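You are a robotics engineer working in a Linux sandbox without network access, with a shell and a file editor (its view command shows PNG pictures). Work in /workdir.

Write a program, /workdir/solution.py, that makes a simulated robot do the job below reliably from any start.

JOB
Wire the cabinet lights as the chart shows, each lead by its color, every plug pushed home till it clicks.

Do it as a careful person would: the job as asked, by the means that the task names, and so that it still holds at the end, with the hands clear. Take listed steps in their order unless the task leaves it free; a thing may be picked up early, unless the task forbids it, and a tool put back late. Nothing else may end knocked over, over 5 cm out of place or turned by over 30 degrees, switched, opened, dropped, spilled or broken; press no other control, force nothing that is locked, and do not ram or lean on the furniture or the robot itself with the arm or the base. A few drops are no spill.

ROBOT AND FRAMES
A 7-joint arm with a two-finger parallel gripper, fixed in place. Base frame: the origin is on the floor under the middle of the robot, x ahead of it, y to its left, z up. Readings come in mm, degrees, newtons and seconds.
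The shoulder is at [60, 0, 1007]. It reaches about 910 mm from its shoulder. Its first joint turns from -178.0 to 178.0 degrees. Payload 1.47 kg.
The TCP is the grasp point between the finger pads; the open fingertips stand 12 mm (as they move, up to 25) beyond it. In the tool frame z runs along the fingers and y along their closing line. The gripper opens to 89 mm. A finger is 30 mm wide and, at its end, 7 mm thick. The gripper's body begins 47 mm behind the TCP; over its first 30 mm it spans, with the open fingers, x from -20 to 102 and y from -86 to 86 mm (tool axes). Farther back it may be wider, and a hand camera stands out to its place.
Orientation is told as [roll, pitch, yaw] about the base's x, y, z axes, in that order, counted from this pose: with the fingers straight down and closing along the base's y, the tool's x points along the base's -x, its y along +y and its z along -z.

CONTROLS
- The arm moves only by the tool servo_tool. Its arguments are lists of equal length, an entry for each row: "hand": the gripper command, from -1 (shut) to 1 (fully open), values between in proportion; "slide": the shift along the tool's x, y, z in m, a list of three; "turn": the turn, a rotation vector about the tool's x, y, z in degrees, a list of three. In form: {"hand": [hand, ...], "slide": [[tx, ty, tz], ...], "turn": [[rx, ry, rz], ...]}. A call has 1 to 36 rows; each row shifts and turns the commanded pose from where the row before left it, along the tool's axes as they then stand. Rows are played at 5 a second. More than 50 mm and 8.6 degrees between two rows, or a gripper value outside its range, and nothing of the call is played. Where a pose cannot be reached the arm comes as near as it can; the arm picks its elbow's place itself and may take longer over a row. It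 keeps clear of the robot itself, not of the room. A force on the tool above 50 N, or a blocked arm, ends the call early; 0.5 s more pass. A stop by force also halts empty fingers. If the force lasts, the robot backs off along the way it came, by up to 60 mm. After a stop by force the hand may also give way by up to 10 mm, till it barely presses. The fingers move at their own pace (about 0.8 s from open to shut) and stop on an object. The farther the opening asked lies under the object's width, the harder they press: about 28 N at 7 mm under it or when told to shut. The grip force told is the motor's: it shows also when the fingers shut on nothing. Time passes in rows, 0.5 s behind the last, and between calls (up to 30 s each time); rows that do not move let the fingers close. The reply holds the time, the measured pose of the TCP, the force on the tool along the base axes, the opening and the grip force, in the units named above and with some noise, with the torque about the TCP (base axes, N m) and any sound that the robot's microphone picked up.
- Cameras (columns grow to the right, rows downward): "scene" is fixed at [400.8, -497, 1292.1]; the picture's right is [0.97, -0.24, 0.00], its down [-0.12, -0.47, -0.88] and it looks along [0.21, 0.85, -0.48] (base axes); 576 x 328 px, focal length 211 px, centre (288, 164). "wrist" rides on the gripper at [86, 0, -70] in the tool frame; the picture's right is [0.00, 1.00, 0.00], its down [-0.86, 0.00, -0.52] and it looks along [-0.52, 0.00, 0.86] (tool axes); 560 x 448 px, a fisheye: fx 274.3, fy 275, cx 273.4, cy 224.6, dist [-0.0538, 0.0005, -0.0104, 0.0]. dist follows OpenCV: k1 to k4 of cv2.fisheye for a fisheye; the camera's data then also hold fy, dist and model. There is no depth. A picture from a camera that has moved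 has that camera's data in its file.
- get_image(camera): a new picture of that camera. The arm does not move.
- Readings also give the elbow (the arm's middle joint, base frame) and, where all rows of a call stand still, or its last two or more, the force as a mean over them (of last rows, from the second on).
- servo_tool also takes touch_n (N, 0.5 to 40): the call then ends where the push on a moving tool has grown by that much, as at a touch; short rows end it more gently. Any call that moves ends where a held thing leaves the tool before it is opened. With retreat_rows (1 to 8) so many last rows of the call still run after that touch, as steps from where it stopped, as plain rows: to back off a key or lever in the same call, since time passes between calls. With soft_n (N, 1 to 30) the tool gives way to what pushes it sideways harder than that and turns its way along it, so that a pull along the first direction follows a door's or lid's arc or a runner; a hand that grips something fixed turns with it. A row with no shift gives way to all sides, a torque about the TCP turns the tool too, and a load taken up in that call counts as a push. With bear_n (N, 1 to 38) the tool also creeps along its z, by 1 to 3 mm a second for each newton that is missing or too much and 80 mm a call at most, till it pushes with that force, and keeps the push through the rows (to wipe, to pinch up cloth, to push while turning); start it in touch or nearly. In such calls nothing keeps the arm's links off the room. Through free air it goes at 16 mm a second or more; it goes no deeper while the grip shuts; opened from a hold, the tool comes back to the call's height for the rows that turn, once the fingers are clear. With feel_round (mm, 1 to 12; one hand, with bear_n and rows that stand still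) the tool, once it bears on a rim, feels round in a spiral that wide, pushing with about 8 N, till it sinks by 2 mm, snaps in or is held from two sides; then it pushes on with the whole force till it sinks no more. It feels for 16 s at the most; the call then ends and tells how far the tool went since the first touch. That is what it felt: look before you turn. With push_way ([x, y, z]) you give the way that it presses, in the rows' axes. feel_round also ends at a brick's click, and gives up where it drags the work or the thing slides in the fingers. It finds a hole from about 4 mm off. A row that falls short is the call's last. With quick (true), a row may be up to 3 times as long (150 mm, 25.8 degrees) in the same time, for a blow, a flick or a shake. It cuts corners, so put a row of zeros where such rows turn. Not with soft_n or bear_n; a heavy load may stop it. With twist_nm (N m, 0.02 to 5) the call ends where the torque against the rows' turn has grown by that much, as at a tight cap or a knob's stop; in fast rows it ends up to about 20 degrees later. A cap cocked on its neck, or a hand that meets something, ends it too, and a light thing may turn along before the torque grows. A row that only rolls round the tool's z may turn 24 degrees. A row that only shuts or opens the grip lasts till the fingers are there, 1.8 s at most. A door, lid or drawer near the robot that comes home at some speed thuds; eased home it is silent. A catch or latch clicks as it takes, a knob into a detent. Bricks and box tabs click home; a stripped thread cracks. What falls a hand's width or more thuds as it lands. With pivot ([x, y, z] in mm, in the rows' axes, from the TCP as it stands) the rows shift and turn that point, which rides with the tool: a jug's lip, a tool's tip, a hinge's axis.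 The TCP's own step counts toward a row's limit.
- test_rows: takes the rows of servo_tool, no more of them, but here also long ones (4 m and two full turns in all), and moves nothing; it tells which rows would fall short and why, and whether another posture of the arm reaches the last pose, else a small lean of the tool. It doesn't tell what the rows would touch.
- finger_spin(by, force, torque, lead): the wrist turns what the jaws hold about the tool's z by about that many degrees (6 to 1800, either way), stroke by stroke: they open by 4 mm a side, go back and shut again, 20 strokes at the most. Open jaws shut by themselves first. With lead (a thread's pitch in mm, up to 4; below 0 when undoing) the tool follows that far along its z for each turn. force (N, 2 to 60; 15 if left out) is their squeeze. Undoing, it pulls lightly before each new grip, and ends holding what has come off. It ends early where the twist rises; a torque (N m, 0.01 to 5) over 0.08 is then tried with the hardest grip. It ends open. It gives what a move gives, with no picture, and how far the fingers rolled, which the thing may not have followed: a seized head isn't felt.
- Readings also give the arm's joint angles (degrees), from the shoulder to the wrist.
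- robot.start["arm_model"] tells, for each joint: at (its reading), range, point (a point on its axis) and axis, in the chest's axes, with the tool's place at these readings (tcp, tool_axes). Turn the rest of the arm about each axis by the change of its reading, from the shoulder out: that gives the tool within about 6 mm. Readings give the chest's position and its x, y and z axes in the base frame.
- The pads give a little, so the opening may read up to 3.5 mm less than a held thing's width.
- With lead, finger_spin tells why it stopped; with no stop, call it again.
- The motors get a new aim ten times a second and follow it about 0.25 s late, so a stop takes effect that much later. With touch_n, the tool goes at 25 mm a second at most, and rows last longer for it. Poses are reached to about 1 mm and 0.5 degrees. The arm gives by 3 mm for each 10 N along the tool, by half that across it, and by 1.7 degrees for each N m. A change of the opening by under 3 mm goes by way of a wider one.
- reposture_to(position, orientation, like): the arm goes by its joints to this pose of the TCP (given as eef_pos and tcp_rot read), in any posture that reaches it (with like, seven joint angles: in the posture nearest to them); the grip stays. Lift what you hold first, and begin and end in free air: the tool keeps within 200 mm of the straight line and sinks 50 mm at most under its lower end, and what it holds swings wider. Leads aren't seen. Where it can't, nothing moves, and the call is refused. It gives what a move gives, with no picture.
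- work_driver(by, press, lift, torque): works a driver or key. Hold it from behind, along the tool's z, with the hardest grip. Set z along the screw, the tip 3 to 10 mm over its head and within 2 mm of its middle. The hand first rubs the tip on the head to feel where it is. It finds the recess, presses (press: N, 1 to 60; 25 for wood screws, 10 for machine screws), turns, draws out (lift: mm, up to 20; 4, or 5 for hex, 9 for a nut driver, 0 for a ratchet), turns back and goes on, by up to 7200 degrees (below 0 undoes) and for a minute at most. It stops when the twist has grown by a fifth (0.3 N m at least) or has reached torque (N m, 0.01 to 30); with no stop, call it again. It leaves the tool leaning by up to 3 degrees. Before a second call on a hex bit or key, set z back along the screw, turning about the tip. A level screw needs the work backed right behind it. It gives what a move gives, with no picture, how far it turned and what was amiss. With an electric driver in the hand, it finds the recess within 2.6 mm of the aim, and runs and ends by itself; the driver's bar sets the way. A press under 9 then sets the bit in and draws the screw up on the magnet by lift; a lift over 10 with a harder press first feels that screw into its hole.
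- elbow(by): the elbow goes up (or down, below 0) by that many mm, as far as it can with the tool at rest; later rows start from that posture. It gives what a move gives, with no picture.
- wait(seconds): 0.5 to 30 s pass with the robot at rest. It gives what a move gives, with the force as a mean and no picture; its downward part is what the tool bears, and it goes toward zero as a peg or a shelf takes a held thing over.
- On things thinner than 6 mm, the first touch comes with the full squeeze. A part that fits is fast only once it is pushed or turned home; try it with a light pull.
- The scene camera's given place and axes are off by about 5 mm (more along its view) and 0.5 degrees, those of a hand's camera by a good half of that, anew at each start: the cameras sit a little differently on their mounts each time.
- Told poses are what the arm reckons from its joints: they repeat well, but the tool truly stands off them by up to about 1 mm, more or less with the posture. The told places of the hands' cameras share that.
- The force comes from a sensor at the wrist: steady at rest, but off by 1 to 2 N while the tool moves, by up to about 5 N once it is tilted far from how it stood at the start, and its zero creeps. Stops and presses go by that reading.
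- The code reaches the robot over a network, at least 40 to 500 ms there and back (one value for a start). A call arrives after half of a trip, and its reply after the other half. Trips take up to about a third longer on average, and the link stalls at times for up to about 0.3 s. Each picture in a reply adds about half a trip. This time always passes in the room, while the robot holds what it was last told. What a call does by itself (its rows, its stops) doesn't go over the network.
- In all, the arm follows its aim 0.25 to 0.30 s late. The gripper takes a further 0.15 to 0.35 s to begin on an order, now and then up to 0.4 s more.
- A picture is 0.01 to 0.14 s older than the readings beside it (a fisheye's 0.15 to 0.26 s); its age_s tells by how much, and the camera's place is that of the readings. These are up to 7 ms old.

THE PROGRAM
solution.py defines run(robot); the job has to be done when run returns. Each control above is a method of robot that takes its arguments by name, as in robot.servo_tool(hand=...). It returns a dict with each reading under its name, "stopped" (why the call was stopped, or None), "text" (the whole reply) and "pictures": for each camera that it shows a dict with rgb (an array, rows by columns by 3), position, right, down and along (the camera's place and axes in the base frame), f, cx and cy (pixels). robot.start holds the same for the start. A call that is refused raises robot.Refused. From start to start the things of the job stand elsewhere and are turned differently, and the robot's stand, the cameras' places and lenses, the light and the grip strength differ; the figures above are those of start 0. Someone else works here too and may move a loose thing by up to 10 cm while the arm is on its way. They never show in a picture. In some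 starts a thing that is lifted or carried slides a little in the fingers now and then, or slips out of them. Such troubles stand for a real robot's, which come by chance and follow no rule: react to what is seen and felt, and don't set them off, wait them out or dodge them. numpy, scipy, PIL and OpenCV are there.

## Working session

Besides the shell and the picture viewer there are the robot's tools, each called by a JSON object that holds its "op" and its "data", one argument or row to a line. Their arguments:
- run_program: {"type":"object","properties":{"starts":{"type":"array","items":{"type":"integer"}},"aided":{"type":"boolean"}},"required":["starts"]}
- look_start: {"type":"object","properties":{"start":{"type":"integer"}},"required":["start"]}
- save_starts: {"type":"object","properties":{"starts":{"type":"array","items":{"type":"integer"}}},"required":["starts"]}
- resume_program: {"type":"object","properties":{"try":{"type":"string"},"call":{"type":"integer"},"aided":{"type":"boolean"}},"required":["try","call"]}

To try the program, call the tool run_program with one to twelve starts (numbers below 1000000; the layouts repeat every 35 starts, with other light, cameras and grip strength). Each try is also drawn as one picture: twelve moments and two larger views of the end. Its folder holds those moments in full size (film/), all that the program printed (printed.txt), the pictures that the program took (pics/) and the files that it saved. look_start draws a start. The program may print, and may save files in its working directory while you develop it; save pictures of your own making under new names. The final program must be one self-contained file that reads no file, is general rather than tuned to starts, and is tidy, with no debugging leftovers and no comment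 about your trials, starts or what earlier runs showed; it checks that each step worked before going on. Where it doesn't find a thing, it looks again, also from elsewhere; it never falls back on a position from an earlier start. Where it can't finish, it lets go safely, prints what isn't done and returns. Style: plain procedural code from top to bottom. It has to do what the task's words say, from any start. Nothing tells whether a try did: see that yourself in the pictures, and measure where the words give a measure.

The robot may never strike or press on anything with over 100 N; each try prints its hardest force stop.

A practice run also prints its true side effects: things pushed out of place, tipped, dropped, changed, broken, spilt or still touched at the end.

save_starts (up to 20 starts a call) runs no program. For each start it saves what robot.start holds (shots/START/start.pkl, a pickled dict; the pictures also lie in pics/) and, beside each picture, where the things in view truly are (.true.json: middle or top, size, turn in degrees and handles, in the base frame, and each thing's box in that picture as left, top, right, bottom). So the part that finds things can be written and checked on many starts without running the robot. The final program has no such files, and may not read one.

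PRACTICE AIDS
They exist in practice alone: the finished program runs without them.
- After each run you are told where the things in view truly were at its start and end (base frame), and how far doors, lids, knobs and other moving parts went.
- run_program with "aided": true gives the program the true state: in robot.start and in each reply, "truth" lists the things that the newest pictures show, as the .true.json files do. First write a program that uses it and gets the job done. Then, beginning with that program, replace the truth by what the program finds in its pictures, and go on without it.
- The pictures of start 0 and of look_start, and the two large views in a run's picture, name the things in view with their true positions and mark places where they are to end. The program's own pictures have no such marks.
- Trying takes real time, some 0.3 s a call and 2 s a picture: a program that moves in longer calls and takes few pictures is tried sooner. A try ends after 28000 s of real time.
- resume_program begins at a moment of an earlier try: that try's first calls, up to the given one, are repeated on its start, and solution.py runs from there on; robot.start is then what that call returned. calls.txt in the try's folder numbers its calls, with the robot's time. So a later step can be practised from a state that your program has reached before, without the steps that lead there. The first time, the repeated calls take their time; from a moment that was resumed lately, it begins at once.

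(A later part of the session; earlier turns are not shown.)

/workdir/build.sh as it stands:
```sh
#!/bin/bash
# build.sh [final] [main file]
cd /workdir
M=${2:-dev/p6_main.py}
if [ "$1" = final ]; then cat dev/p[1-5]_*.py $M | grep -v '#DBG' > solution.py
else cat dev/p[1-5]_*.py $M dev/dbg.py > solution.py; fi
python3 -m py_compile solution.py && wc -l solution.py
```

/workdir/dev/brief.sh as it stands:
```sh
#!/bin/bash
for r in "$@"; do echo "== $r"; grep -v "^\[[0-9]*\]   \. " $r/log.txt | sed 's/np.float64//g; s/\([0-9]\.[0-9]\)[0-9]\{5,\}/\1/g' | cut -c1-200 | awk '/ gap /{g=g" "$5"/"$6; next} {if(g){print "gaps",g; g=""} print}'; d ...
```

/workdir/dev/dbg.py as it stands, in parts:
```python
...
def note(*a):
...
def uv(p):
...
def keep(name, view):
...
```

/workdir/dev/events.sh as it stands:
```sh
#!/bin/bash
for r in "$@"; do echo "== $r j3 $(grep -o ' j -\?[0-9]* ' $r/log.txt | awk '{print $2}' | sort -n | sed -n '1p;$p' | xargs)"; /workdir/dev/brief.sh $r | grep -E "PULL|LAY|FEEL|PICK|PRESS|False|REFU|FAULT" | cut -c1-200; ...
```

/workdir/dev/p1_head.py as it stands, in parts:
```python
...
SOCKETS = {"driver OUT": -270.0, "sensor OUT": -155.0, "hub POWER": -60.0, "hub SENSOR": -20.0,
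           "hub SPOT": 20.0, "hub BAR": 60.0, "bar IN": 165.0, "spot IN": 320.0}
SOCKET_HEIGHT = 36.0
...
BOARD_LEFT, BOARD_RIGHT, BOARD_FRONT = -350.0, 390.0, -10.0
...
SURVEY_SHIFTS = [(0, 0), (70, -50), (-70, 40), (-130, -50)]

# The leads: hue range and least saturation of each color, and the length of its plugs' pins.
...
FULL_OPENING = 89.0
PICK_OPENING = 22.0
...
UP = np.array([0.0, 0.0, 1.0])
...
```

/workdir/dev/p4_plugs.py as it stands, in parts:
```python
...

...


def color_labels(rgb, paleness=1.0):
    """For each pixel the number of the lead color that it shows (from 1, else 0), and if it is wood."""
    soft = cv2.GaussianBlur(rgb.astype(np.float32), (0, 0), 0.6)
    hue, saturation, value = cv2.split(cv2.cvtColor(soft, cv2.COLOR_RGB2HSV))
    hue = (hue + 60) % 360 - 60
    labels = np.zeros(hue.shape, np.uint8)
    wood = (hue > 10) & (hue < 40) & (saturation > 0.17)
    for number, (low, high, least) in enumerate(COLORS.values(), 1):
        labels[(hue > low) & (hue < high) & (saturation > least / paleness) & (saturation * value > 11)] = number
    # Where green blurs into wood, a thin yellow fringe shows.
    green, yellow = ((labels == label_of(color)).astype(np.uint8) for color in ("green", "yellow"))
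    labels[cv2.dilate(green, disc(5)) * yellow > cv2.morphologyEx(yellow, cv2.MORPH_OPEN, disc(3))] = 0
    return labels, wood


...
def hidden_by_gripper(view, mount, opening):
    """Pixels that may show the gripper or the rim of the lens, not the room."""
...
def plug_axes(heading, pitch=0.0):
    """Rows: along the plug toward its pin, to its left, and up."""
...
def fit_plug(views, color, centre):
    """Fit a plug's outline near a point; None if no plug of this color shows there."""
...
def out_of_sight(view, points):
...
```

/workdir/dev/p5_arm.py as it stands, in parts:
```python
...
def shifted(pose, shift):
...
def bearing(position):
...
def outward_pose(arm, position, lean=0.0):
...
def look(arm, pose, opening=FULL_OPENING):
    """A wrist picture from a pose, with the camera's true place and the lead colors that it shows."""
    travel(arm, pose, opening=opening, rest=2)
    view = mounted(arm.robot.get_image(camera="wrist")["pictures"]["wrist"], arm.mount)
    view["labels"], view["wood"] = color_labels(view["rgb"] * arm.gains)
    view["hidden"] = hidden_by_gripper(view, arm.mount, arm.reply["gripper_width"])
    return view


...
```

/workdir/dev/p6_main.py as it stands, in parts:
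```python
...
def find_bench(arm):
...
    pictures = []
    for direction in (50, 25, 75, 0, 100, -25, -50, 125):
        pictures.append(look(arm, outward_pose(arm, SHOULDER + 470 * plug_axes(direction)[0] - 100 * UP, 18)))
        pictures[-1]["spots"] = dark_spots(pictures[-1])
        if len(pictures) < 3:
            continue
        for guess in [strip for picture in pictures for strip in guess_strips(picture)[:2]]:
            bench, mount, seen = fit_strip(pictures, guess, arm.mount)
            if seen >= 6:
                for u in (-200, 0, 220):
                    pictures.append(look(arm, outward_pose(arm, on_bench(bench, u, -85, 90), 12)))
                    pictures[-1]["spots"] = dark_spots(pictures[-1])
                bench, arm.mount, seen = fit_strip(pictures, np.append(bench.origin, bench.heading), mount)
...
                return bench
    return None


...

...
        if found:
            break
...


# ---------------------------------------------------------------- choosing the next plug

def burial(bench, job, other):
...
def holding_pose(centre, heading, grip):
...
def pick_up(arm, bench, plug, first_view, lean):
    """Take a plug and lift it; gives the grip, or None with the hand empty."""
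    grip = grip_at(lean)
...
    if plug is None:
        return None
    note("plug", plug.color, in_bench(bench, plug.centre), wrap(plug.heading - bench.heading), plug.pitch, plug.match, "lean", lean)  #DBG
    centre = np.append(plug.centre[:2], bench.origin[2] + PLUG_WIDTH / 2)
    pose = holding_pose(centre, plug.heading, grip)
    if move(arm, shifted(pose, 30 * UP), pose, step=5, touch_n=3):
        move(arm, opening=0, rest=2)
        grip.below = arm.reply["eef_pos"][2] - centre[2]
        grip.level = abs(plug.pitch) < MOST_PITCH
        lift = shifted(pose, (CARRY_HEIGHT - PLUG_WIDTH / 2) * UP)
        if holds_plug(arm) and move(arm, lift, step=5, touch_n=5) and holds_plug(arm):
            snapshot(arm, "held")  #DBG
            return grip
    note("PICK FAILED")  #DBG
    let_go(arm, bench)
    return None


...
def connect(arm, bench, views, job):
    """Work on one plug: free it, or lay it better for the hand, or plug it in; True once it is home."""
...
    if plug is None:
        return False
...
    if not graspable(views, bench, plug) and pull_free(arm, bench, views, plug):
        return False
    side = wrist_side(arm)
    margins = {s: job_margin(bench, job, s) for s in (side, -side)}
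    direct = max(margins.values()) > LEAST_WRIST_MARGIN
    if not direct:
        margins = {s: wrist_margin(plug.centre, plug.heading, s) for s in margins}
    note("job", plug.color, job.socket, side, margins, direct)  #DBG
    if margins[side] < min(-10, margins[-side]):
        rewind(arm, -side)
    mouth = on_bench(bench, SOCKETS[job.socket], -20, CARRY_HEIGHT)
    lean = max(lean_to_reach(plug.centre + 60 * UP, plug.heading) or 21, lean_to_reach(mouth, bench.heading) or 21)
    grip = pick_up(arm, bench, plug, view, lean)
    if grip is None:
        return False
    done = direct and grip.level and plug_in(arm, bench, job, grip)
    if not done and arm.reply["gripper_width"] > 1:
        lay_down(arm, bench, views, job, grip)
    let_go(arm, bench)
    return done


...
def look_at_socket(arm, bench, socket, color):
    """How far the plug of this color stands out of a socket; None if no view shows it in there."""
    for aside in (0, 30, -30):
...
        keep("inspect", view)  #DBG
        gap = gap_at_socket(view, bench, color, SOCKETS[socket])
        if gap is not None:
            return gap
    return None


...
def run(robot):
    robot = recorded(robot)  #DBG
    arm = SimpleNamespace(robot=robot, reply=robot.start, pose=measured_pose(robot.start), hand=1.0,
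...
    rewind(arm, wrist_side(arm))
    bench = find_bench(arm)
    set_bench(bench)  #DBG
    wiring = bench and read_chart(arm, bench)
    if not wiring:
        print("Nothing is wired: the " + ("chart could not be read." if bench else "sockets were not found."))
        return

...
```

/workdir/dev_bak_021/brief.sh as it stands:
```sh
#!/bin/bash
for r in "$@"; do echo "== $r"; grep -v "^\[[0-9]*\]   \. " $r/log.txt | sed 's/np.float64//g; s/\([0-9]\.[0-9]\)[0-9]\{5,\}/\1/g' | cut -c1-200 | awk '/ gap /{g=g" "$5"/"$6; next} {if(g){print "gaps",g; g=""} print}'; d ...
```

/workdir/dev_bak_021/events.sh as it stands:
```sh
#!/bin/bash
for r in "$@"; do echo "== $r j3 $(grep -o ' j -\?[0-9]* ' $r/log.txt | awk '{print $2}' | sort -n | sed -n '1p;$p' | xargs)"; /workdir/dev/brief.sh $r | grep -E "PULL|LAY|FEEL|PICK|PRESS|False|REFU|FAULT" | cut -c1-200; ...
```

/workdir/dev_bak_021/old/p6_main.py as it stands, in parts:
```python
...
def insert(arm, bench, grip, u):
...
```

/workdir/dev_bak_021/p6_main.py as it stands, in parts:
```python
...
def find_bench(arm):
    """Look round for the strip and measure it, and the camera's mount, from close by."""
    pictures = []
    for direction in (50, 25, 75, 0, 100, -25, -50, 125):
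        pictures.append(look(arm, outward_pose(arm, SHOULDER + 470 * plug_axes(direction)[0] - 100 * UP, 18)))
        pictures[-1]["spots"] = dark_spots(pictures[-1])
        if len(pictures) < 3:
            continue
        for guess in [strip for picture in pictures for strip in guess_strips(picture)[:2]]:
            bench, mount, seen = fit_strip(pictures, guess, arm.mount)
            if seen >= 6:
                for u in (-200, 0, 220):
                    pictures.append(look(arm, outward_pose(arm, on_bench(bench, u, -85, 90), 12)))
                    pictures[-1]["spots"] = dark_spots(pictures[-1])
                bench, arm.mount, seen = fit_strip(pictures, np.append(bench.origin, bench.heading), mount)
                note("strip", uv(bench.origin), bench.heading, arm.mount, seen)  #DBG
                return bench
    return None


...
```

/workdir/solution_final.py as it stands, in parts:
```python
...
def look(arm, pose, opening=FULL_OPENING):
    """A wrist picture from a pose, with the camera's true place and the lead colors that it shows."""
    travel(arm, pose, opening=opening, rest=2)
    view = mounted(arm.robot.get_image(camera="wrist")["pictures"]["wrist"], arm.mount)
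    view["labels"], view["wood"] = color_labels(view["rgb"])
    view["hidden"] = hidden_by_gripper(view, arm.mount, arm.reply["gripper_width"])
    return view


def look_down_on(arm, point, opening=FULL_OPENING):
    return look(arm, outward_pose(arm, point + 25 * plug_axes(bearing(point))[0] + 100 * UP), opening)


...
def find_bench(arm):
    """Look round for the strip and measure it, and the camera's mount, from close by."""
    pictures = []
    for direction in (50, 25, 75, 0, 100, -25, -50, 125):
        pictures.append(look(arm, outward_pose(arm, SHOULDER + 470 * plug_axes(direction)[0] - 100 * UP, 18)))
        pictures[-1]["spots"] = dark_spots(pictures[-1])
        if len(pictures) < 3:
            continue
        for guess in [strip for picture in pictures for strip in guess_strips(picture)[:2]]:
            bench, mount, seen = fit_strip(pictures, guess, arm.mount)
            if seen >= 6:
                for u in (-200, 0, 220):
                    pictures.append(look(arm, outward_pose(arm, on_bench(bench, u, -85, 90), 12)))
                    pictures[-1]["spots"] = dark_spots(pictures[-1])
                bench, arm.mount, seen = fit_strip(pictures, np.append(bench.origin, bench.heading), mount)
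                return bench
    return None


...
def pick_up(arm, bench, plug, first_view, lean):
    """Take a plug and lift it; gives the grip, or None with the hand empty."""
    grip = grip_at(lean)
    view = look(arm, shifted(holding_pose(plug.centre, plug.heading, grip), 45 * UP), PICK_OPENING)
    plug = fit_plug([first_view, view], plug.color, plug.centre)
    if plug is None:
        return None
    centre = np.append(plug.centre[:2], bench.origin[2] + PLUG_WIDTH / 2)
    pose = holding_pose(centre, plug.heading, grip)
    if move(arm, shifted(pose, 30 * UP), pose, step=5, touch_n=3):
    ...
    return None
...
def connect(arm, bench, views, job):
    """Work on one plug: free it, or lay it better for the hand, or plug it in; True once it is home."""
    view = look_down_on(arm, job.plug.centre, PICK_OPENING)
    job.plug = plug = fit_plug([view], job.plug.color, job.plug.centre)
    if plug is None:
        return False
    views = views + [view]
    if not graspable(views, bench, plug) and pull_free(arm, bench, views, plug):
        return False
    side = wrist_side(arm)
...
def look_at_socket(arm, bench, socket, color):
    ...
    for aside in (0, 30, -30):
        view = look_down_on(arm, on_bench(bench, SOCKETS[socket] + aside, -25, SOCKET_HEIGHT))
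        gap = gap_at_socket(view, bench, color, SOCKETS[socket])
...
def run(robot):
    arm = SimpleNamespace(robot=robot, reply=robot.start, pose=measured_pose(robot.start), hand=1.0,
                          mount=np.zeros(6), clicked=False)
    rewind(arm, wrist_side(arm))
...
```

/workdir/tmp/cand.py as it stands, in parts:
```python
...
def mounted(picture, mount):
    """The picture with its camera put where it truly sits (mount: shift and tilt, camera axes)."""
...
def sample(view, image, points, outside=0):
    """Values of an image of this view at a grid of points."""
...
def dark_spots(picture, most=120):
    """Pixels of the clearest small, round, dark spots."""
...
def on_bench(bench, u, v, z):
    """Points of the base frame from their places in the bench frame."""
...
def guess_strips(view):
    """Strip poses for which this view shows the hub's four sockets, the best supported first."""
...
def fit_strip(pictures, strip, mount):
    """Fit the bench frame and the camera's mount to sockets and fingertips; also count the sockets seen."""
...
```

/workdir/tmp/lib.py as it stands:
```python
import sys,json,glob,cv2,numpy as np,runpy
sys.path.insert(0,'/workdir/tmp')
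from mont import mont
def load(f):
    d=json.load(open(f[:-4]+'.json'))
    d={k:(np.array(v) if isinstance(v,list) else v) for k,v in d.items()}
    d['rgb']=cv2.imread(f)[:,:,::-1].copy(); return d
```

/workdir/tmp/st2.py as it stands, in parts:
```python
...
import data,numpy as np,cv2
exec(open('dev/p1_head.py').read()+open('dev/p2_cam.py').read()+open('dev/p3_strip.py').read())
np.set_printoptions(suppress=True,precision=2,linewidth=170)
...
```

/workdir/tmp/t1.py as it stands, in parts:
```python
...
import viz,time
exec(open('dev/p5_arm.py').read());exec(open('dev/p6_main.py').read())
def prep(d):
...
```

View /workdir/tmp/show.png

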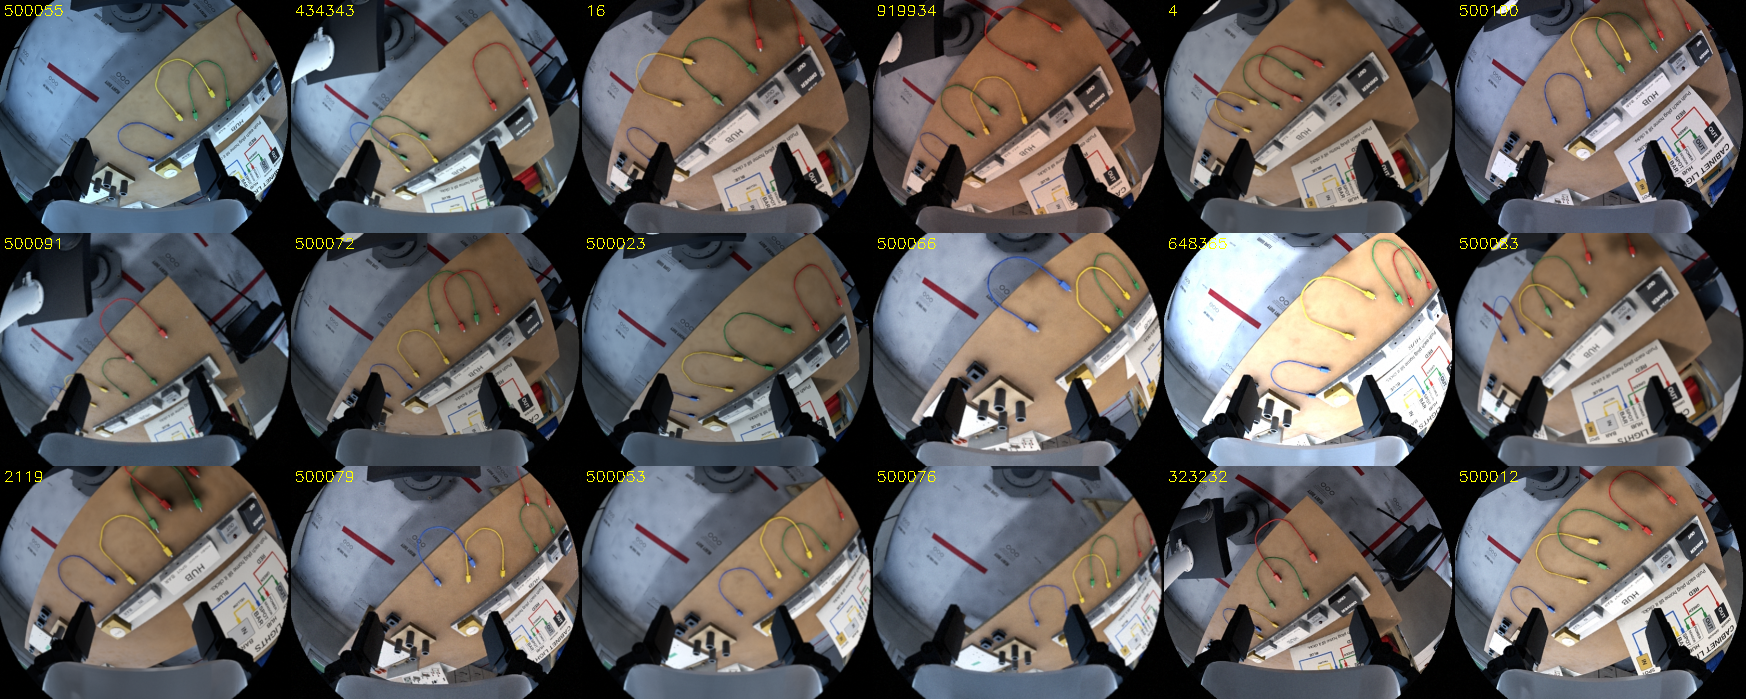

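```bash
cd /workdir && grep -n "BENCH_COLOR\|gains" dev/p*.py; cp -r dev dev_bak_021 2>/dev/null; python3 - <<'EOF'
def sub(f,a,b):
    s=open(f).read(); assert s.count(a)==1,(f,a,s.count(a)); open(f,'w').write(s.replace(a,b))
sub('dev/p1_head.py','''SURVEY_SHIFTS = [(0, 0), (70, -50), (-70, 40), (-130, -50)]
''','''BENCH_COLOR = np.array([1.25, 1.0, 0.76])
SURVEY_SHIFTS = [(0, 0), (70, -50), (-70, 40), (-130, -50)]
''')
sub('dev/p4_plugs.py','''def color_labels(rgb''','''def color_balance(views, bench):
    """Gains for red, green and blue that take out the cast of light and camera, told by the bench top."""
    grid = on_bench(bench, np.arange(BOARD_LEFT, BOARD_RIGHT, 4), np.arange(-200, -30, 4)[:, None], 0)
    pixels = np.concatenate([sample(view, view["rgb"], grid)[~out_of_sight(view, grid)] for view in views])
    pixels = pixels[(pixels.min(axis=1) > 15) & (pixels.max(axis=1) < 250)]
    return BENCH_COLOR / np.median(pixels / pixels[:, 1:2], axis=0)


def color_labels(rgb''')
sub('dev/p5_arm.py','color_labels(view["rgb"])','color_labels(view["rgb"] * arm.gains)')
sub('dev/p5_arm.py','''def look_down_on(arm, point, opening=FULL_OPENING):
    return look(arm, outward_pose(arm, point + 25 * plug_axes(bearing(point))[0] + 100 * UP), opening)
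''','''def pose_over(arm, point):
    """A pose from which the camera looks down on a point from close by."""
    return outward_pose(arm, point + 25 * plug_axes(bearing(point))[0] + 100 * UP)
''')
sub('dev/p6_main.py','''"""Look round for the strip and measure it, and the camera's mount, from close by."""''','''"""Look round for the strip and measure it, and the camera's mount and cast, from close by."""''')
sub('dev/p6_main.py','''                note("strip", uv(bench.origin), bench.heading, arm.mount, seen)  #DBG
''','''                arm.gains = color_balance(pictures, bench)
                note("strip", uv(bench.origin), bench.heading, arm.mount, seen, "gains%", 100 * arm.gains)  #DBG
''')
sub('dev/p6_main.py','mount=np.zeros(6), clicked=False)','mount=np.zeros(6), gains=np.ones(3), clicked=False)')
sub('dev/p6_main.py','''# ---------------------------------------------------------------- choosing the next plug
''','''def look_closely(arm, plug, poses, earlier_views):
    """Look for a plug from these poses in turn; the view that shows it and the plug as it lies, or None."""
    for pose in poses:
        view = look(arm, pose, PICK_OPENING)
        keep("hover" if earlier_views else "top", view)  #DBG
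        found = fit_plug(earlier_views + [view], plug.color, plug.centre)
        if found:
            break
        note("NOT SEEN", plug.color)  #DBG
    return view, found


# ---------------------------------------------------------------- choosing the next plug
''')
sub('dev/p6_main.py','''    view = look(arm, shifted(holding_pose(plug.centre, plug.heading, grip), 45 * UP), PICK_OPENING)
    keep("hover", view)  #DBG
    plug = fit_plug([first_view, view], plug.color, plug.centre)
''','''    pose = holding_pose(plug.centre, plug.heading, grip)
    hovers = [shifted(pose, np.array(shift) @ plug_axes(plug.heading))
              for shift in ([0, 0, 45], [0, 25, 65], [0, -25, 65])]
    _, plug = look_closely(arm, plug, hovers, [first_view])
''')
sub('dev/p6_main.py','''    view = look_down_on(arm, job.plug.centre, PICK_OPENING)
    keep("top", view)  #DBG
    job.plug = plug = fit_plug([view], job.plug.color, job.plug.centre)
    if plug is None:
        return False
    views = views + [view]
''','''    poses = [pose_over(arm, job.plug.centre + aside * bench.axes[0]) for aside in (0, -45, 45)]
    view, plug = look_closely(arm, job.plug, poses, [])
    if plug is None:
        return False
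    job.plug, views = plug, views + [view]
''')
sub('dev/p6_main.py','view = look_down_on(arm, on_bench(bench, SOCKETS[socket] + aside, -25, SOCKET_HEIGHT))','view = look(arm, pose_over(arm, on_bench(bench, SOCKETS[socket] + aside, -25, SOCKET_HEIGHT)))')
EOF
./build.sh final && cp solution.py tmp/cand.py && cp solution_final.py solution.py && cat > tmp/bal.py <<'EOF'
import sys,os,pickle; sys.path.insert(0,'/workdir/tmp')
from lib import *
from multiprocessing import Pool
from types import SimpleNamespace as NS
cv2.setNumThreads(1)
exec(open('/workdir/tmp/cand.py').read())
def prep(p,mount,opening=89):
    v=mounted(p,mount);v['hidden']=hidden_by_gripper(v,mount,opening);return v
def one(r):
    fs=sorted(glob.glob(r+'/pics/*_wrist.png'))
    P=[prep(load(f),np.zeros(6)) for f in fs[1:7]]
    for p in P:p['spots']=dark_spots(p)
    for g in [s for p in P for s in guess_strips(p)[:2]]:
        bench,mount,seen=fit_strip(P,g,np.zeros(6))
        if seen>=6:break
    else: return None
    gains=color_balance(P,bench);Y=[];W=[];WS=[]
    for f in fs[9:70]:
        rgb=(cv2.imread(f)[:230,100:450,::-1]*gains).astype('f4');soft=cv2.GaussianBlur(rgb,(0,0),.6);h,sa,v=cv2.split(cv2.cvtColor(soft,cv2.COLOR_RGB2HSV))
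        y=cv2.erode(((h>34)&(h<75)&(sa>.55)&(v>30)).astype('u1'),np.ones((8,8),'u1'))>0
        if y.sum()>25: Y.append(np.median(h[y]))
        w=cv2.erode(((h>15)&(h<40)&(sa>.2)&(v>25)).astype('u1'),np.ones((7,7),'u1'))>0
        if w.sum()>2000: W.append(np.percentile(h[w],[1,50,99]))
    W=np.array(W)
    return r.split('/')[-1],gains,min(Y),np.median(Y),W[:,0].min(),np.median(W[:,1]),W[:,2].max()
if __name__=='__main__':
    runs=sorted(glob.glob('/workdir/runs/01[258]_*')+glob.glob('/workdir/runs/021_*'))
    with Pool(min(8,os.cpu_count())) as p: R=[x for x in p.map(one,runs) if x]
    R.sort(key=lambda x:x[1][0])
    for x in R[:5]+R[-5:]+[x for x in R if '648365' in x[0]]: print(x[0],x[1].round(2),'yellow min/med %.1f %.1f wood lo/med/hi %.1f %.1f %.1f'%x[2:])
    print(len(R),np.percentile([x[2:] for x in R],[0,10,50,90,100],axis=0).round(1))
EOF
time python3 tmp/bal.py
```

```text
870 solution.py
021_start919934 [0.84 1.   1.08] yellow min/med 40.1 47.7 wood lo/med/hi 24.6 29.7 33.9
012_start42 [0.94 1.   1.03] yellow min/med 41.1 48.3 wood lo/med/hi 24.7 29.6 34.0
015_start75757 [0.96 1.   1.01] yellow min/med 45.2 48.2 wood lo/med/hi 26.0 29.9 33.3
012_start52 [0.96 1.   1.  ] yellow min/med 46.1 48.3 wood lo/med/hi 26.3 29.8 33.4
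012_start45 [0.97 1.   0.99] yellow min/med 43.4 47.8 wood lo/med/hi 25.7 29.4 32.3
015_start7375 [1.05 1.   0.91] yellow min/med 41.0 48.3 wood lo/med/hi 27.0 30.0 38.2
018_start41623 [1.05 1.   0.94] yellow min/med 40.4 47.8 wood lo/med/hi 25.4 29.6 33.7
012_start41 [1.05 1.   0.93] yellow min/med 38.9 48.2 wood lo/med/hi 26.5 29.7 32.6
015_start700025 [1.06 1.   0.92] yellow min/med 41.6 47.9 wood lo/med/hi 25.5 29.8 37.4
015_start434343 [1.09 1.   0.95] yellow min/med 41.4 48.0 wood lo/med/hi 26.7 29.8 33.3
021_start648365 [1.01 1.   0.97] yellow min/med 44.5 56.0 wood lo/med/hi 25.6 30.2 39.0
48 [[38.9 46.3 23.9 29.2 32. ]
 [40.  47.1 25.3 29.5 32.4]
 [41.  48.  26.  29.7 33.5]
 [44.6 48.8 26.8 30.1 36.3]
 [46.1 56.  27.2 30.4 39. ]]
real	1m8.836s
user	1m49.695s
sys	0m4.406s
```

```bash
cd /workdir && ./build.sh
```

```text
938 solution.py
```

{"op": "run_program", "data": {
  "starts": [919934,500055,648365,500100,500091,500053,500079,500072]
}}

```text
start 919934: the program ran to its end; ended at 482 s after 230 calls; force stops 0; side effects: none; picture: runs/027_start919934/film.png
truly, at the start (base frame, mm): red lead middle [100.0, 439.0, 742.0]; red plug middle [93.0, 561.0, 747.0], turned -29.0 degrees; red plug middle [208.0, 497.0, 747.0], turned -29.0 degrees; green lead middle [316.0, 271.0, 744.0]; green plug middle [343.0, 393.0, 747.0], turned -45.0 degrees; green plug middle [437.0, 300.0, 747.0], turned -45.0 degrees; yellow lead middle [297.0, 388.0, 743.0]; yellow plug middle [374.0, 484.0, 747.0], turned -71.0 degrees; yellow plug middle [416.0, 359.0, 747.0], turned -71.0 degrees; blue lead middle [503.0, 92.0, 743.0]; blue plug middle [537.0, 210.0, 747.0], turned -49.0 degrees; blue plug middle [625.0, 110.0, 747.0],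 turned -49.0 degrees
truly, at the end (base frame, mm): red lead middle [242.0, 505.0, 759.0]; red plug middle [234.0, 645.0, 776.0], turned -45.0 degrees; red plug middle [383.0, 496.0, 776.0], turned -45.0 degrees; green lead middle [295.0, 442.0, 757.0]; green plug middle [317.0, 565.0, 776.0], turned -45.0 degrees; green plug middle [413.0, 470.0, 776.0], turned -45.0 degrees; yellow lead middle [430.0, 305.0, 756.0]; yellow plug middle [468.0, 411.0, 776.0], turned -45.0 degrees; yellow plug middle [542.0, 337.0, 776.0], turned -45.0 degrees; blue lead middle [497.0, 286.0, 768.0]; blue plug middle [440.0, 440.0, 776.0], turned -45.0 degrees; blue plug middle [652.0, 228.0, 776.0], turned -45.0 degrees; wiring chart middle [629.0, 684.0, 873.0], turned -42.0 degrees
All eight plugs are home.

start 500055: the program ran to its end; ended at 368 s after 211 calls; force stops 0; side effects: none; picture: runs/027_start500055/film.png
truly, at the start (base frame, mm): red lead middle [162.0, 452.0, 743.0]; red plug middle [188.0, 572.0, 747.0], turned -45.0 degrees; red plug middle [282.0, 479.0, 747.0], turned -45.0 degrees; green lead middle [400.0, 283.0, 744.0]; green plug middle [474.0, 384.0, 747.0], turned -68.0 degrees; green plug middle [523.0, 261.0, 747.0], turned -68.0 degrees; yellow lead middle [408.0, 186.0, 743.0]; yellow plug middle [441.0, 304.0, 747.0], turned -48.0 degrees; yellow plug middle [529.0, 205.0, 747.0], turned -48.0 degrees; blue lead middle [619.0, 59.0, 743.0]; blue plug middle [610.0, 182.0, 747.0], turned -28.0 degrees; blue plug middle [727.0, 119.0, 747.0], turned -28.0 degrees
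truly, at the end (base frame, mm): red lead middle [314.0, 434.0, 756.0]; red plug middle [305.0, 574.0, 776.0], turned -45.0 degrees; red plug middle [454.0, 426.0, 776.0], turned -45.0 degrees; green lead middle [362.0, 374.0, 758.0]; green plug middle [388.0, 494.0, 776.0], turned -45.0 degrees; green plug middle [484.0, 399.0, 776.0], turned -45.0 degrees; yellow lead middle [502.0, 233.0, 757.0]; yellow plug middle [539.0, 341.0, 776.0], turned -45.0 degrees; yellow plug middle [613.0, 266.0, 776.0], turned -45.0 degrees; blue lead middle [568.0, 215.0, 768.0]; blue plug middle [510.0, 369.0, 776.0], turned -45.0 degrees; blue plug middle [722.0, 157.0, 776.0], turned -45.0 degrees; wiring chart middle [742.0, 544.0, 873.0], turned -39.0 degrees
All eight plugs are home.

start 648365: the program ran to its end; ended at 479 s after 258 calls; force stops 0; side effects: none; picture: runs/027_start648365/film.png
truly, at the start (base frame, mm): red lead middle [362.0, 315.0, 743.0]; red plug middle [398.0, 433.0, 747.0], turned -49.0 degrees; red plug middle [483.0, 332.0, 747.0], turned -50.0 degrees; green lead middle [365.0, 241.0, 744.0]; green plug middle [382.0, 363.0, 747.0], turned -41.0 degrees; green plug middle [485.0, 279.0, 747.0], turned -41.0 degrees; yellow lead middle [517.0, 54.0, 743.0]; yellow plug middle [490.0, 174.0, 747.0], turned -20.0 degrees; yellow plug middle [614.0, 128.0, 747.0], turned -20.0 degrees; blue lead middle [768.0, -53.0, 743.0]; blue plug middle [732.0, 65.0, 747.0], turned -16.0 degrees; blue plug middle [859.0, 29.0, 747.0], turned -16.0 degrees; leg socket middle [810.0, -201.0, 758.0], turned -45.0 degrees; leg tube middle [880.0, -131.0, 791.0], turned -45.0 degrees
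truly, at the end (base frame, mm): red lead middle [384.0, 364.0, 756.0]; red plug middle [376.0, 503.0, 776.0], turned -45.0 degrees; red plug middle [524.0, 355.0, 776.0], turned -45.0 degrees; green lead middle [433.0, 304.0, 757.0]; green plug middle [459.0, 424.0, 776.0], turned -45.0 degrees; green plug middle [554.0, 328.0, 776.0], turned -45.0 degrees; yellow lead middle [573.0, 162.0, 756.0]; yellow plug middle [609.0, 270.0, 776.0], turned -45.0 degrees; yellow plug middle [684.0, 196.0, 776.0], turned -45.0 degrees; blue lead middle [641.0, 147.0, 768.0]; blue plug middle [793.0, 86.0, 776.0], turned -45.0 degrees; blue plug middle [581.0, 298.0, 776.0], turned -45.0 degrees; wiring chart middle [765.0, 443.0, 873.0], turned -41.0 degrees
All eight plugs are home.

start 500100: the program ran to its end; ended at 487 s after 232 calls; force stops 0; side effects: none; picture: runs/027_start500100/film.png
truly, at the start (base frame, mm): red lead middle [133.0, 537.0, 743.0]; red plug middle [193.0, 644.0, 747.0], turned -62.0 degrees; red plug middle [256.0, 528.0, 747.0], turned -62.0 degrees; green lead middle [261.0, 387.0, 743.0]; green plug middle [302.0, 505.0, 747.0], turned -51.0 degrees; green plug middle [384.0, 401.0, 747.0], turned -51.0 degrees; yellow lead middle [279.0, 315.0, 744.0]; yellow plug middle [344.0, 420.0, 747.0], turned -64.0 degrees; yellow plug middle [401.0, 301.0, 747.0], turned -64.0 degrees; blue lead middle [458.0, 210.0, 743.0]; blue plug middle [544.0, 296.0, 747.0], turned -78.0 degrees; blue plug middle [573.0, 167.0, 747.0], turned -78.0 degrees
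truly, at the end (base frame, mm): red lead middle [242.0, 504.0, 759.0]; red plug middle [234.0, 645.0, 776.0], turned -45.0 degrees; red plug middle [383.0, 496.0, 776.0], turned -45.0 degrees; green lead middle [293.0, 444.0, 757.0]; green plug middle [317.0, 565.0, 776.0], turned -45.0 degrees; green plug middle [413.0, 470.0, 776.0], turned -45.0 degrees; yellow lead middle [431.0, 303.0, 756.0]; yellow plug middle [468.0, 411.0, 776.0], turned -45.0 degrees; yellow plug middle [542.0, 337.0, 776.0], turned -45.0 degrees; blue lead middle [497.0, 286.0, 768.0]; blue plug middle [440.0, 440.0, 776.0], turned -45.0 degrees; blue plug middle [652.0, 228.0, 776.0], turned -45.0 degrees; wiring chart middle [642.0, 609.0, 873.0], turned -41.0 degrees
All eight plugs are home.

start 500091: the program ran to its end; ended at 432 s after 213 calls; force stops 0; side effects: none; picture: runs/027_start500091/film.png
truly, at the start (base frame, mm): red lead middle [177.0, 319.0, 741.0]; red plug middle [213.0, 436.0, 747.0], turned -49.0 degrees; red plug middle [299.0, 336.0, 747.0], turned -49.0 degrees; green lead middle [361.0, 301.0, 743.0]; green plug middle [405.0, 420.0, 747.0], turned -54.0 degrees; green plug middle [482.0, 313.0, 747.0], turned -54.0 degrees; yellow lead middle [448.0, 105.0, 743.0]; yellow plug middle [449.0, 228.0, 747.0], turned -33.0 degrees; yellow plug middle [560.0, 156.0, 747.0], turned -33.0 degrees; blue lead middle [532.0, -23.0, 741.0]; blue plug middle [580.0, 90.0, 747.0], turned -56.0 degrees; blue plug middle [655.0, -19.0, 747.0], turned -56.0 degrees
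truly, at the end (base frame, mm): red lead middle [348.0, 398.0, 759.0]; red plug middle [341.0, 539.0, 776.0], turned -45.0 degrees; red plug middle [489.0, 390.0, 776.0], turned -45.0 degrees; green lead middle [402.0, 335.0, 757.0]; green plug middle [423.0, 459.0, 776.0], turned -45.0 degrees; green plug middle [519.0, 363.0, 776.0], turned -45.0 degrees; yellow lead middle [538.0, 197.0, 757.0]; yellow plug middle [574.0, 305.0, 776.0], turned -45.0 degrees; yellow plug middle [648.0, 231.0, 776.0], turned -45.0 degrees; blue lead middle [604.0, 179.0, 768.0]; blue plug middle [546.0, 334.0, 776.0], turned -45.0 degrees; blue plug middle [758.0, 122.0, 776.0], turned -45.0 degrees; wiring chart middle [640.0, 592.0, 873.0], turned -40.0 degrees
All eight plugs are home.

start 500053: the program ran to its end; ended at 469 s after 219 calls; force stops 0; side effects: none; picture: runs/027_start500053/film.png
truly, at the start (base frame, mm): red lead middle [163.0, 416.0, 743.0]; red plug middle [202.0, 532.0, 747.0], turned -51.0 degrees; red plug middle [285.0, 429.0, 747.0], turned -51.0 degrees; green lead middle [426.0, 234.0, 743.0]; green plug middle [428.0, 359.0, 747.0], turned -33.0 degrees; green plug middle [539.0, 287.0, 747.0], turned -33.0 degrees; yellow lead middle [417.0, 166.0, 744.0]; yellow plug middle [462.0, 280.0, 747.0], turned -53.0 degrees; yellow plug middle [540.0, 173.0, 747.0], turned -55.0 degrees; blue lead middle [584.0, 40.0, 743.0]; blue plug middle [623.0, 157.0, 747.0], turned -51.0 degrees; blue plug middle [706.0, 55.0, 747.0], turned -51.0 degrees
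truly, at the end (base frame, mm): red lead middle [314.0, 434.0, 757.0]; red plug middle [305.0, 574.0, 776.0], turned -45.0 degrees; red plug middle [454.0, 426.0, 776.0], turned -45.0 degrees; green lead middle [364.0, 372.0, 757.0]; green plug middle [388.0, 494.0, 776.0], turned -45.0 degrees; green plug middle [484.0, 399.0, 776.0], turned -45.0 degrees; yellow lead middle [505.0, 230.0, 757.0]; yellow plug middle [539.0, 341.0, 776.0], turned -45.0 degrees; yellow plug middle [613.0, 266.0, 776.0], turned -45.0 degrees; blue lead middle [568.0, 215.0, 768.0]; blue plug middle [510.0, 369.0, 776.0], turned -45.0 degrees; blue plug middle [722.0, 157.0, 776.0], turned -45.0 degrees; wiring chart middle [634.0, 632.0, 873.0], turned -34.0 degrees
All eight plugs are home.

start 500079: the program ran to its end; ended at 388 s after 232 calls; force stops 0; side effects: none; picture: runs/027_start500079/film.png
truly, at the start (base frame, mm): red lead middle [87.0, 425.0, 741.0]; red plug middle [169.0, 516.0, 747.0], turned -74.0 degrees; red plug middle [204.0, 389.0, 747.0], turned -74.0 degrees; green lead middle [263.0, 430.0, 743.0]; green plug middle [283.0, 556.0, 747.0], turned -44.0 degrees; green plug middle [378.0, 465.0, 747.0], turned -44.0 degrees; yellow lead middle [396.0, 241.0, 743.0]; yellow plug middle [487.0, 324.0, 747.0], turned -80.0 degrees; yellow plug middle [509.0, 193.0, 747.0], turned -80.0 degrees; blue lead middle [401.0, 89.0, 739.0]; blue plug middle [451.0, 200.0, 747.0], turned -56.0 degrees; blue plug middle [523.0, 90.0, 747.0], turned -57.0 degrees
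truly, at the end (base frame, mm): red lead middle [278.0, 469.0, 759.0]; red plug middle [270.0, 609.0, 776.0], turned -45.0 degrees; red plug middle [418.0, 461.0, 776.0], turned -45.0 degrees; green lead middle [332.0, 405.0, 757.0]; green plug middle [353.0, 530.0, 776.0], turned -45.0 degrees; green plug middle [448.0, 434.0, 776.0], turned -45.0 degrees; yellow lead middle [468.0, 267.0, 757.0]; yellow plug middle [503.0, 376.0, 776.0], turned -45.0 degrees; yellow plug middle [577.0, 302.0, 776.0], turned -45.0 degrees; blue lead middle [533.0, 250.0, 768.0]; blue plug middle [475.0, 404.0, 776.0], turned -45.0 degrees; blue plug middle [687.0, 192.0, 776.0], turned -45.0 degrees; wiring chart middle [745.0, 525.0, 873.0], turned -33.0 degrees
All eight plugs are home.

start 500072: the program ran to its end; ended at 356 s after 213 calls; force stops 0; side effects: none; picture: runs/027_start500072/film.png
truly, at the start (base frame, mm): red lead middle [335.0, 367.0, 744.0]; red plug middle [390.0, 477.0, 747.0], turned -59.0 degrees; red plug middle [456.0, 363.0, 747.0], turned -58.0 degrees; green lead middle [342.0, 317.0, 743.0]; green plug middle [425.0, 410.0, 747.0], turned -74.0 degrees; green plug middle [461.0, 283.0, 747.0], turned -74.0 degrees; yellow lead middle [533.0, 209.0, 743.0]; yellow plug middle [588.0, 319.0, 747.0], turned -59.0 degrees; yellow plug middle [655.0, 205.0, 747.0], turned -59.0 degrees; blue lead middle [674.0, 59.0, 743.0]; blue plug middle [727.0, 170.0, 747.0], turned -58.0 degrees; blue plug middle [797.0, 58.0, 747.0], turned -58.0 degrees
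truly, at the end (base frame, mm): red lead middle [384.0, 433.0, 760.0]; red plug middle [376.0, 574.0, 776.0], turned -45.0 degrees; red plug middle [524.0, 426.0, 776.0], turned -45.0 degrees; green lead middle [434.0, 373.0, 757.0]; green plug middle [459.0, 494.0, 776.0], turned -45.0 degrees; green plug middle [554.0, 399.0, 776.0], turned -45.0 degrees; yellow lead middle [573.0, 232.0, 756.0]; yellow plug middle [609.0, 341.0, 776.0], turned -45.0 degrees; yellow plug middle [684.0, 266.0, 776.0], turned -45.0 degrees; blue lead middle [639.0, 215.0, 768.0]; blue plug middle [581.0, 369.0, 776.0], turned -45.0 degrees; blue plug middle [793.0, 157.0, 776.0], turned -45.0 degrees; wiring chart middle [790.0, 506.0, 873.0], turned -47.0 degrees
All eight plugs are home.
```

```bash
cd /workdir && dev/events.sh runs/027_* | cut -c1-190; for r in runs/027_*; do dev/brief.sh $r | grep -E "==|strip|NOT SEEN|gaps|chart" | cut -c1-170; done; python3 dev/viz.py e runs/027_*
```

```text
== runs/027_start500053 j3 -65 38
== runs/027_start500055 j3 -53 60
== runs/027_start500072 j3 -24 38
== runs/027_start500079 j3 -60 107
[177] PULL FREE blue 46.0 [ 171.1 -167.3    3. ] [ 194.3 -206.9    3. ] 30.36
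== runs/027_start500091 j3 -28 44
== runs/027_start500100 j3 -57 35
[177] PULL FREE red 40.0 [-183.7 -118.6    3. ] [-195.1 -157.     3. ] -16.44
== runs/027_start648365 j3 -38 67
[156] PULL FREE blue 178.0 [ 443.6 -167.6    3. ] [ 329.  -303.8    3. ] -40.08
[155]   . servo 7  t=291.8 [415.1   0.2 112.4] [-0.1, -22.6, 14.1] F [-0.9 -0.2  0.3] w 22.1 0.1 j -3 164 {'out of reach': 'row 5 (row 5: the arm is stretched; short by 15.0 mm and 1.0 degre
== runs/027_start919934 j3 -36 57
[131] PULL FREE yellow 130.0 [   8.1 -140.6    3. ] [ 102.6 -230.     3. ] -133.4
== runs/027_start500053
[14] strip [ 81.1 635.1 740.5] 44.97 [ 1.5  0.6 -1.9 -0.1 -0.   0.2] 8 gains% [101.4 100.   96.6]
[16] chart [((1, 2, 1, 2, 4, 3, 3, 4), 178), ((4, 1, 2, 1, 2, 4, 3, 3), 2)]
[18] chart [((1, 2, 1, 2, 4, 3, 3, 4), 181), ((1, 1, 2, 2, 4, 3, 3, 4), 1)]
gaps  -2.0/0.83 -1.5/0.85 -0.5/0.84 -0.5/0.86 -0.75/0.83 -0.5/0.84 -0.25/0.82 -0.75/0.87
== runs/027_start500055
[14] strip [ 79.5 634.9 739.8] 44.98 [-2.   2.5  2.4  0.1 -0.2 -0.3] 8 gains% [121.  100.   87.3]
[16] chart [((1, 2, 1, 2, 4, 3, 3, 4), 164), ((1, 1, 2, 2, 4, 3, 3, 4), 4)]
[18] chart [((1, 2, 1, 2, 4, 3, 3, 4), 164), ((2, 1, 1, 2, 4, 3, 3, 4), 1), ((1, 2, 1, 2, 4, 4, 3, 3), 1)]
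gaps  -1.25/0.87 -1.0/0.87 0.0/0.86 -0.5/0.86 -0.5/0.85 0.25/0.86 0.0/0.85 -1.0/0.88
== runs/027_start500072
[14] strip [129.3 684.3 739.4] 44.96 [ 0.7 -0.1 -6.2 -0.2  0.3 -0.1] 8 gains% [100.9 100.   98.1]
[16] chart [((1, 2, 1, 2, 4, 3, 3, 4), 198), ((1, 1, 2, 2, 4, 3, 3, 4), 6)]
[18] chart [((1, 2, 1, 2, 4, 3, 3, 4), 193), ((1, 1, 2, 2, 4, 3, 3, 4), 2)]
gaps  -1.25/0.85 -1.0/0.88 -0.5/0.88 -1.25/0.88 -1.25/0.88 -1.0/0.88 -1.0/0.89 -1.75/0.86
== runs/027_start500079
[14] strip [ 29.7 635.7 741.3] 45.05 [-0.1 -3.8  2.8 -0.3  0.1  0.4] 8 gains% [ 99.4 100.   96.9]
[16] chart [((1, 2, 1, 2, 4, 3, 3, 4), 151), ((4, 1, 2, 1, 2, 4, 3, 3), 3)]
[18] chart [((1, 2, 1, 2, 4, 3, 3, 4), 91)]
gaps  -1.5/0.85 -0.25/0.88 0.25/0.85 -0.25/0.86 -0.25/0.83 0.25/0.85 0.25/0.85 -0.75/0.86
== runs/027_start500091
[14] strip [130.  633.9 739.5] 44.94 [2.8 0.6 0.5 0.  0.2 0.3] 8 gains% [108.4 100.   93.1]
[16] chart [((1, 2, 1, 2, 4, 3, 3, 4), 204), ((1, 1, 2, 2, 4, 3, 3, 4), 3)]
[18] chart [((1, 2, 1, 2, 4, 3, 3, 4), 196), ((1, 1, 2, 2, 4, 3, 3, 4), 1)]
gaps  -1.25/0.84 -0.75/0.87 0.0/0.88 -1.0/0.88 -1.0/0.84 -0.25/0.85 -0.75/0.87 -1.25/0.89
== runs/027_start500100
[14] strip [-20.4 634.5 739.8] 44.93 [ 2.1 -0.8 -4.  -0.3  0.2  0.4] 8 gains% [ 98.1 100.   92.8]
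[16] chart [((1, 2, 1, 2, 4, 3, 3, 4), 110), ((4, 1, 2, 1, 2, 4, 3, 3), 17), ((1, 1, 2, 2, 4, 3, 3, 4), 2)]
[18] chart [((1, 2, 1, 2, 4, 3, 3, 4), 178), ((1, 2, 1, 2, 4, 4, 3, 3), 2)]
gaps  -1.0/0.84 -0.75/0.87 0.0/0.87 -0.25/0.88 -1.0/0.86 -0.25/0.87 -0.5/0.88 -0.75/0.88
== runs/027_start648365
[14] strip [180.2 634.4 739.4] 45.04 [-1.8 -0.4  1.8  0.   0.1 -0.1] 8 gains% [101.2 100.   97.2]
[16] chart [((1, 2, 1, 2, 4, 3, 3, 4), 163), ((4, 1, 2, 1, 2, 4, 3, 3), 6)]
[18] chart [((1, 2, 1, 2, 4, 3, 3, 4), 90), ((4, 1, 2, 1, 2, 4, 3, 3), 10), ((3, 1, 2, 1, 2, 4, 3, 4), 1)]
gaps  -1.25/0.85 -0.75/0.87 -0.25/0.85 -0.5/0.86 -0.5/0.83 0.25/0.86 0.0/0.84 -0.75/0.88
== runs/027_start919934
[14] strip [-19.6 635.2 740.5] 45.03 [ 1.1 -2.9  1.3 -0.2  0.   0.3] 8 gains% [ 83.9 100.  108. ]
[16] chart [((1, 2, 1, 2, 4, 3, 3, 4), 120), ((4, 1, 2, 1, 2, 4, 3, 3), 14), ((1, 2, 1, 2, 4, 4, 3, 3), 1)]
[18] chart [((1, 2, 1, 2, 4, 3, 3, 4), 167), ((1, 1, 2, 2, 4, 3, 3, 4), 1)]
gaps  -1.5/0.86 -1.25/0.88 -0.25/0.87 -0.75/0.87 -0.75/0.86 -0.25/0.85 0.0/0.84 -0.25/0.86
```

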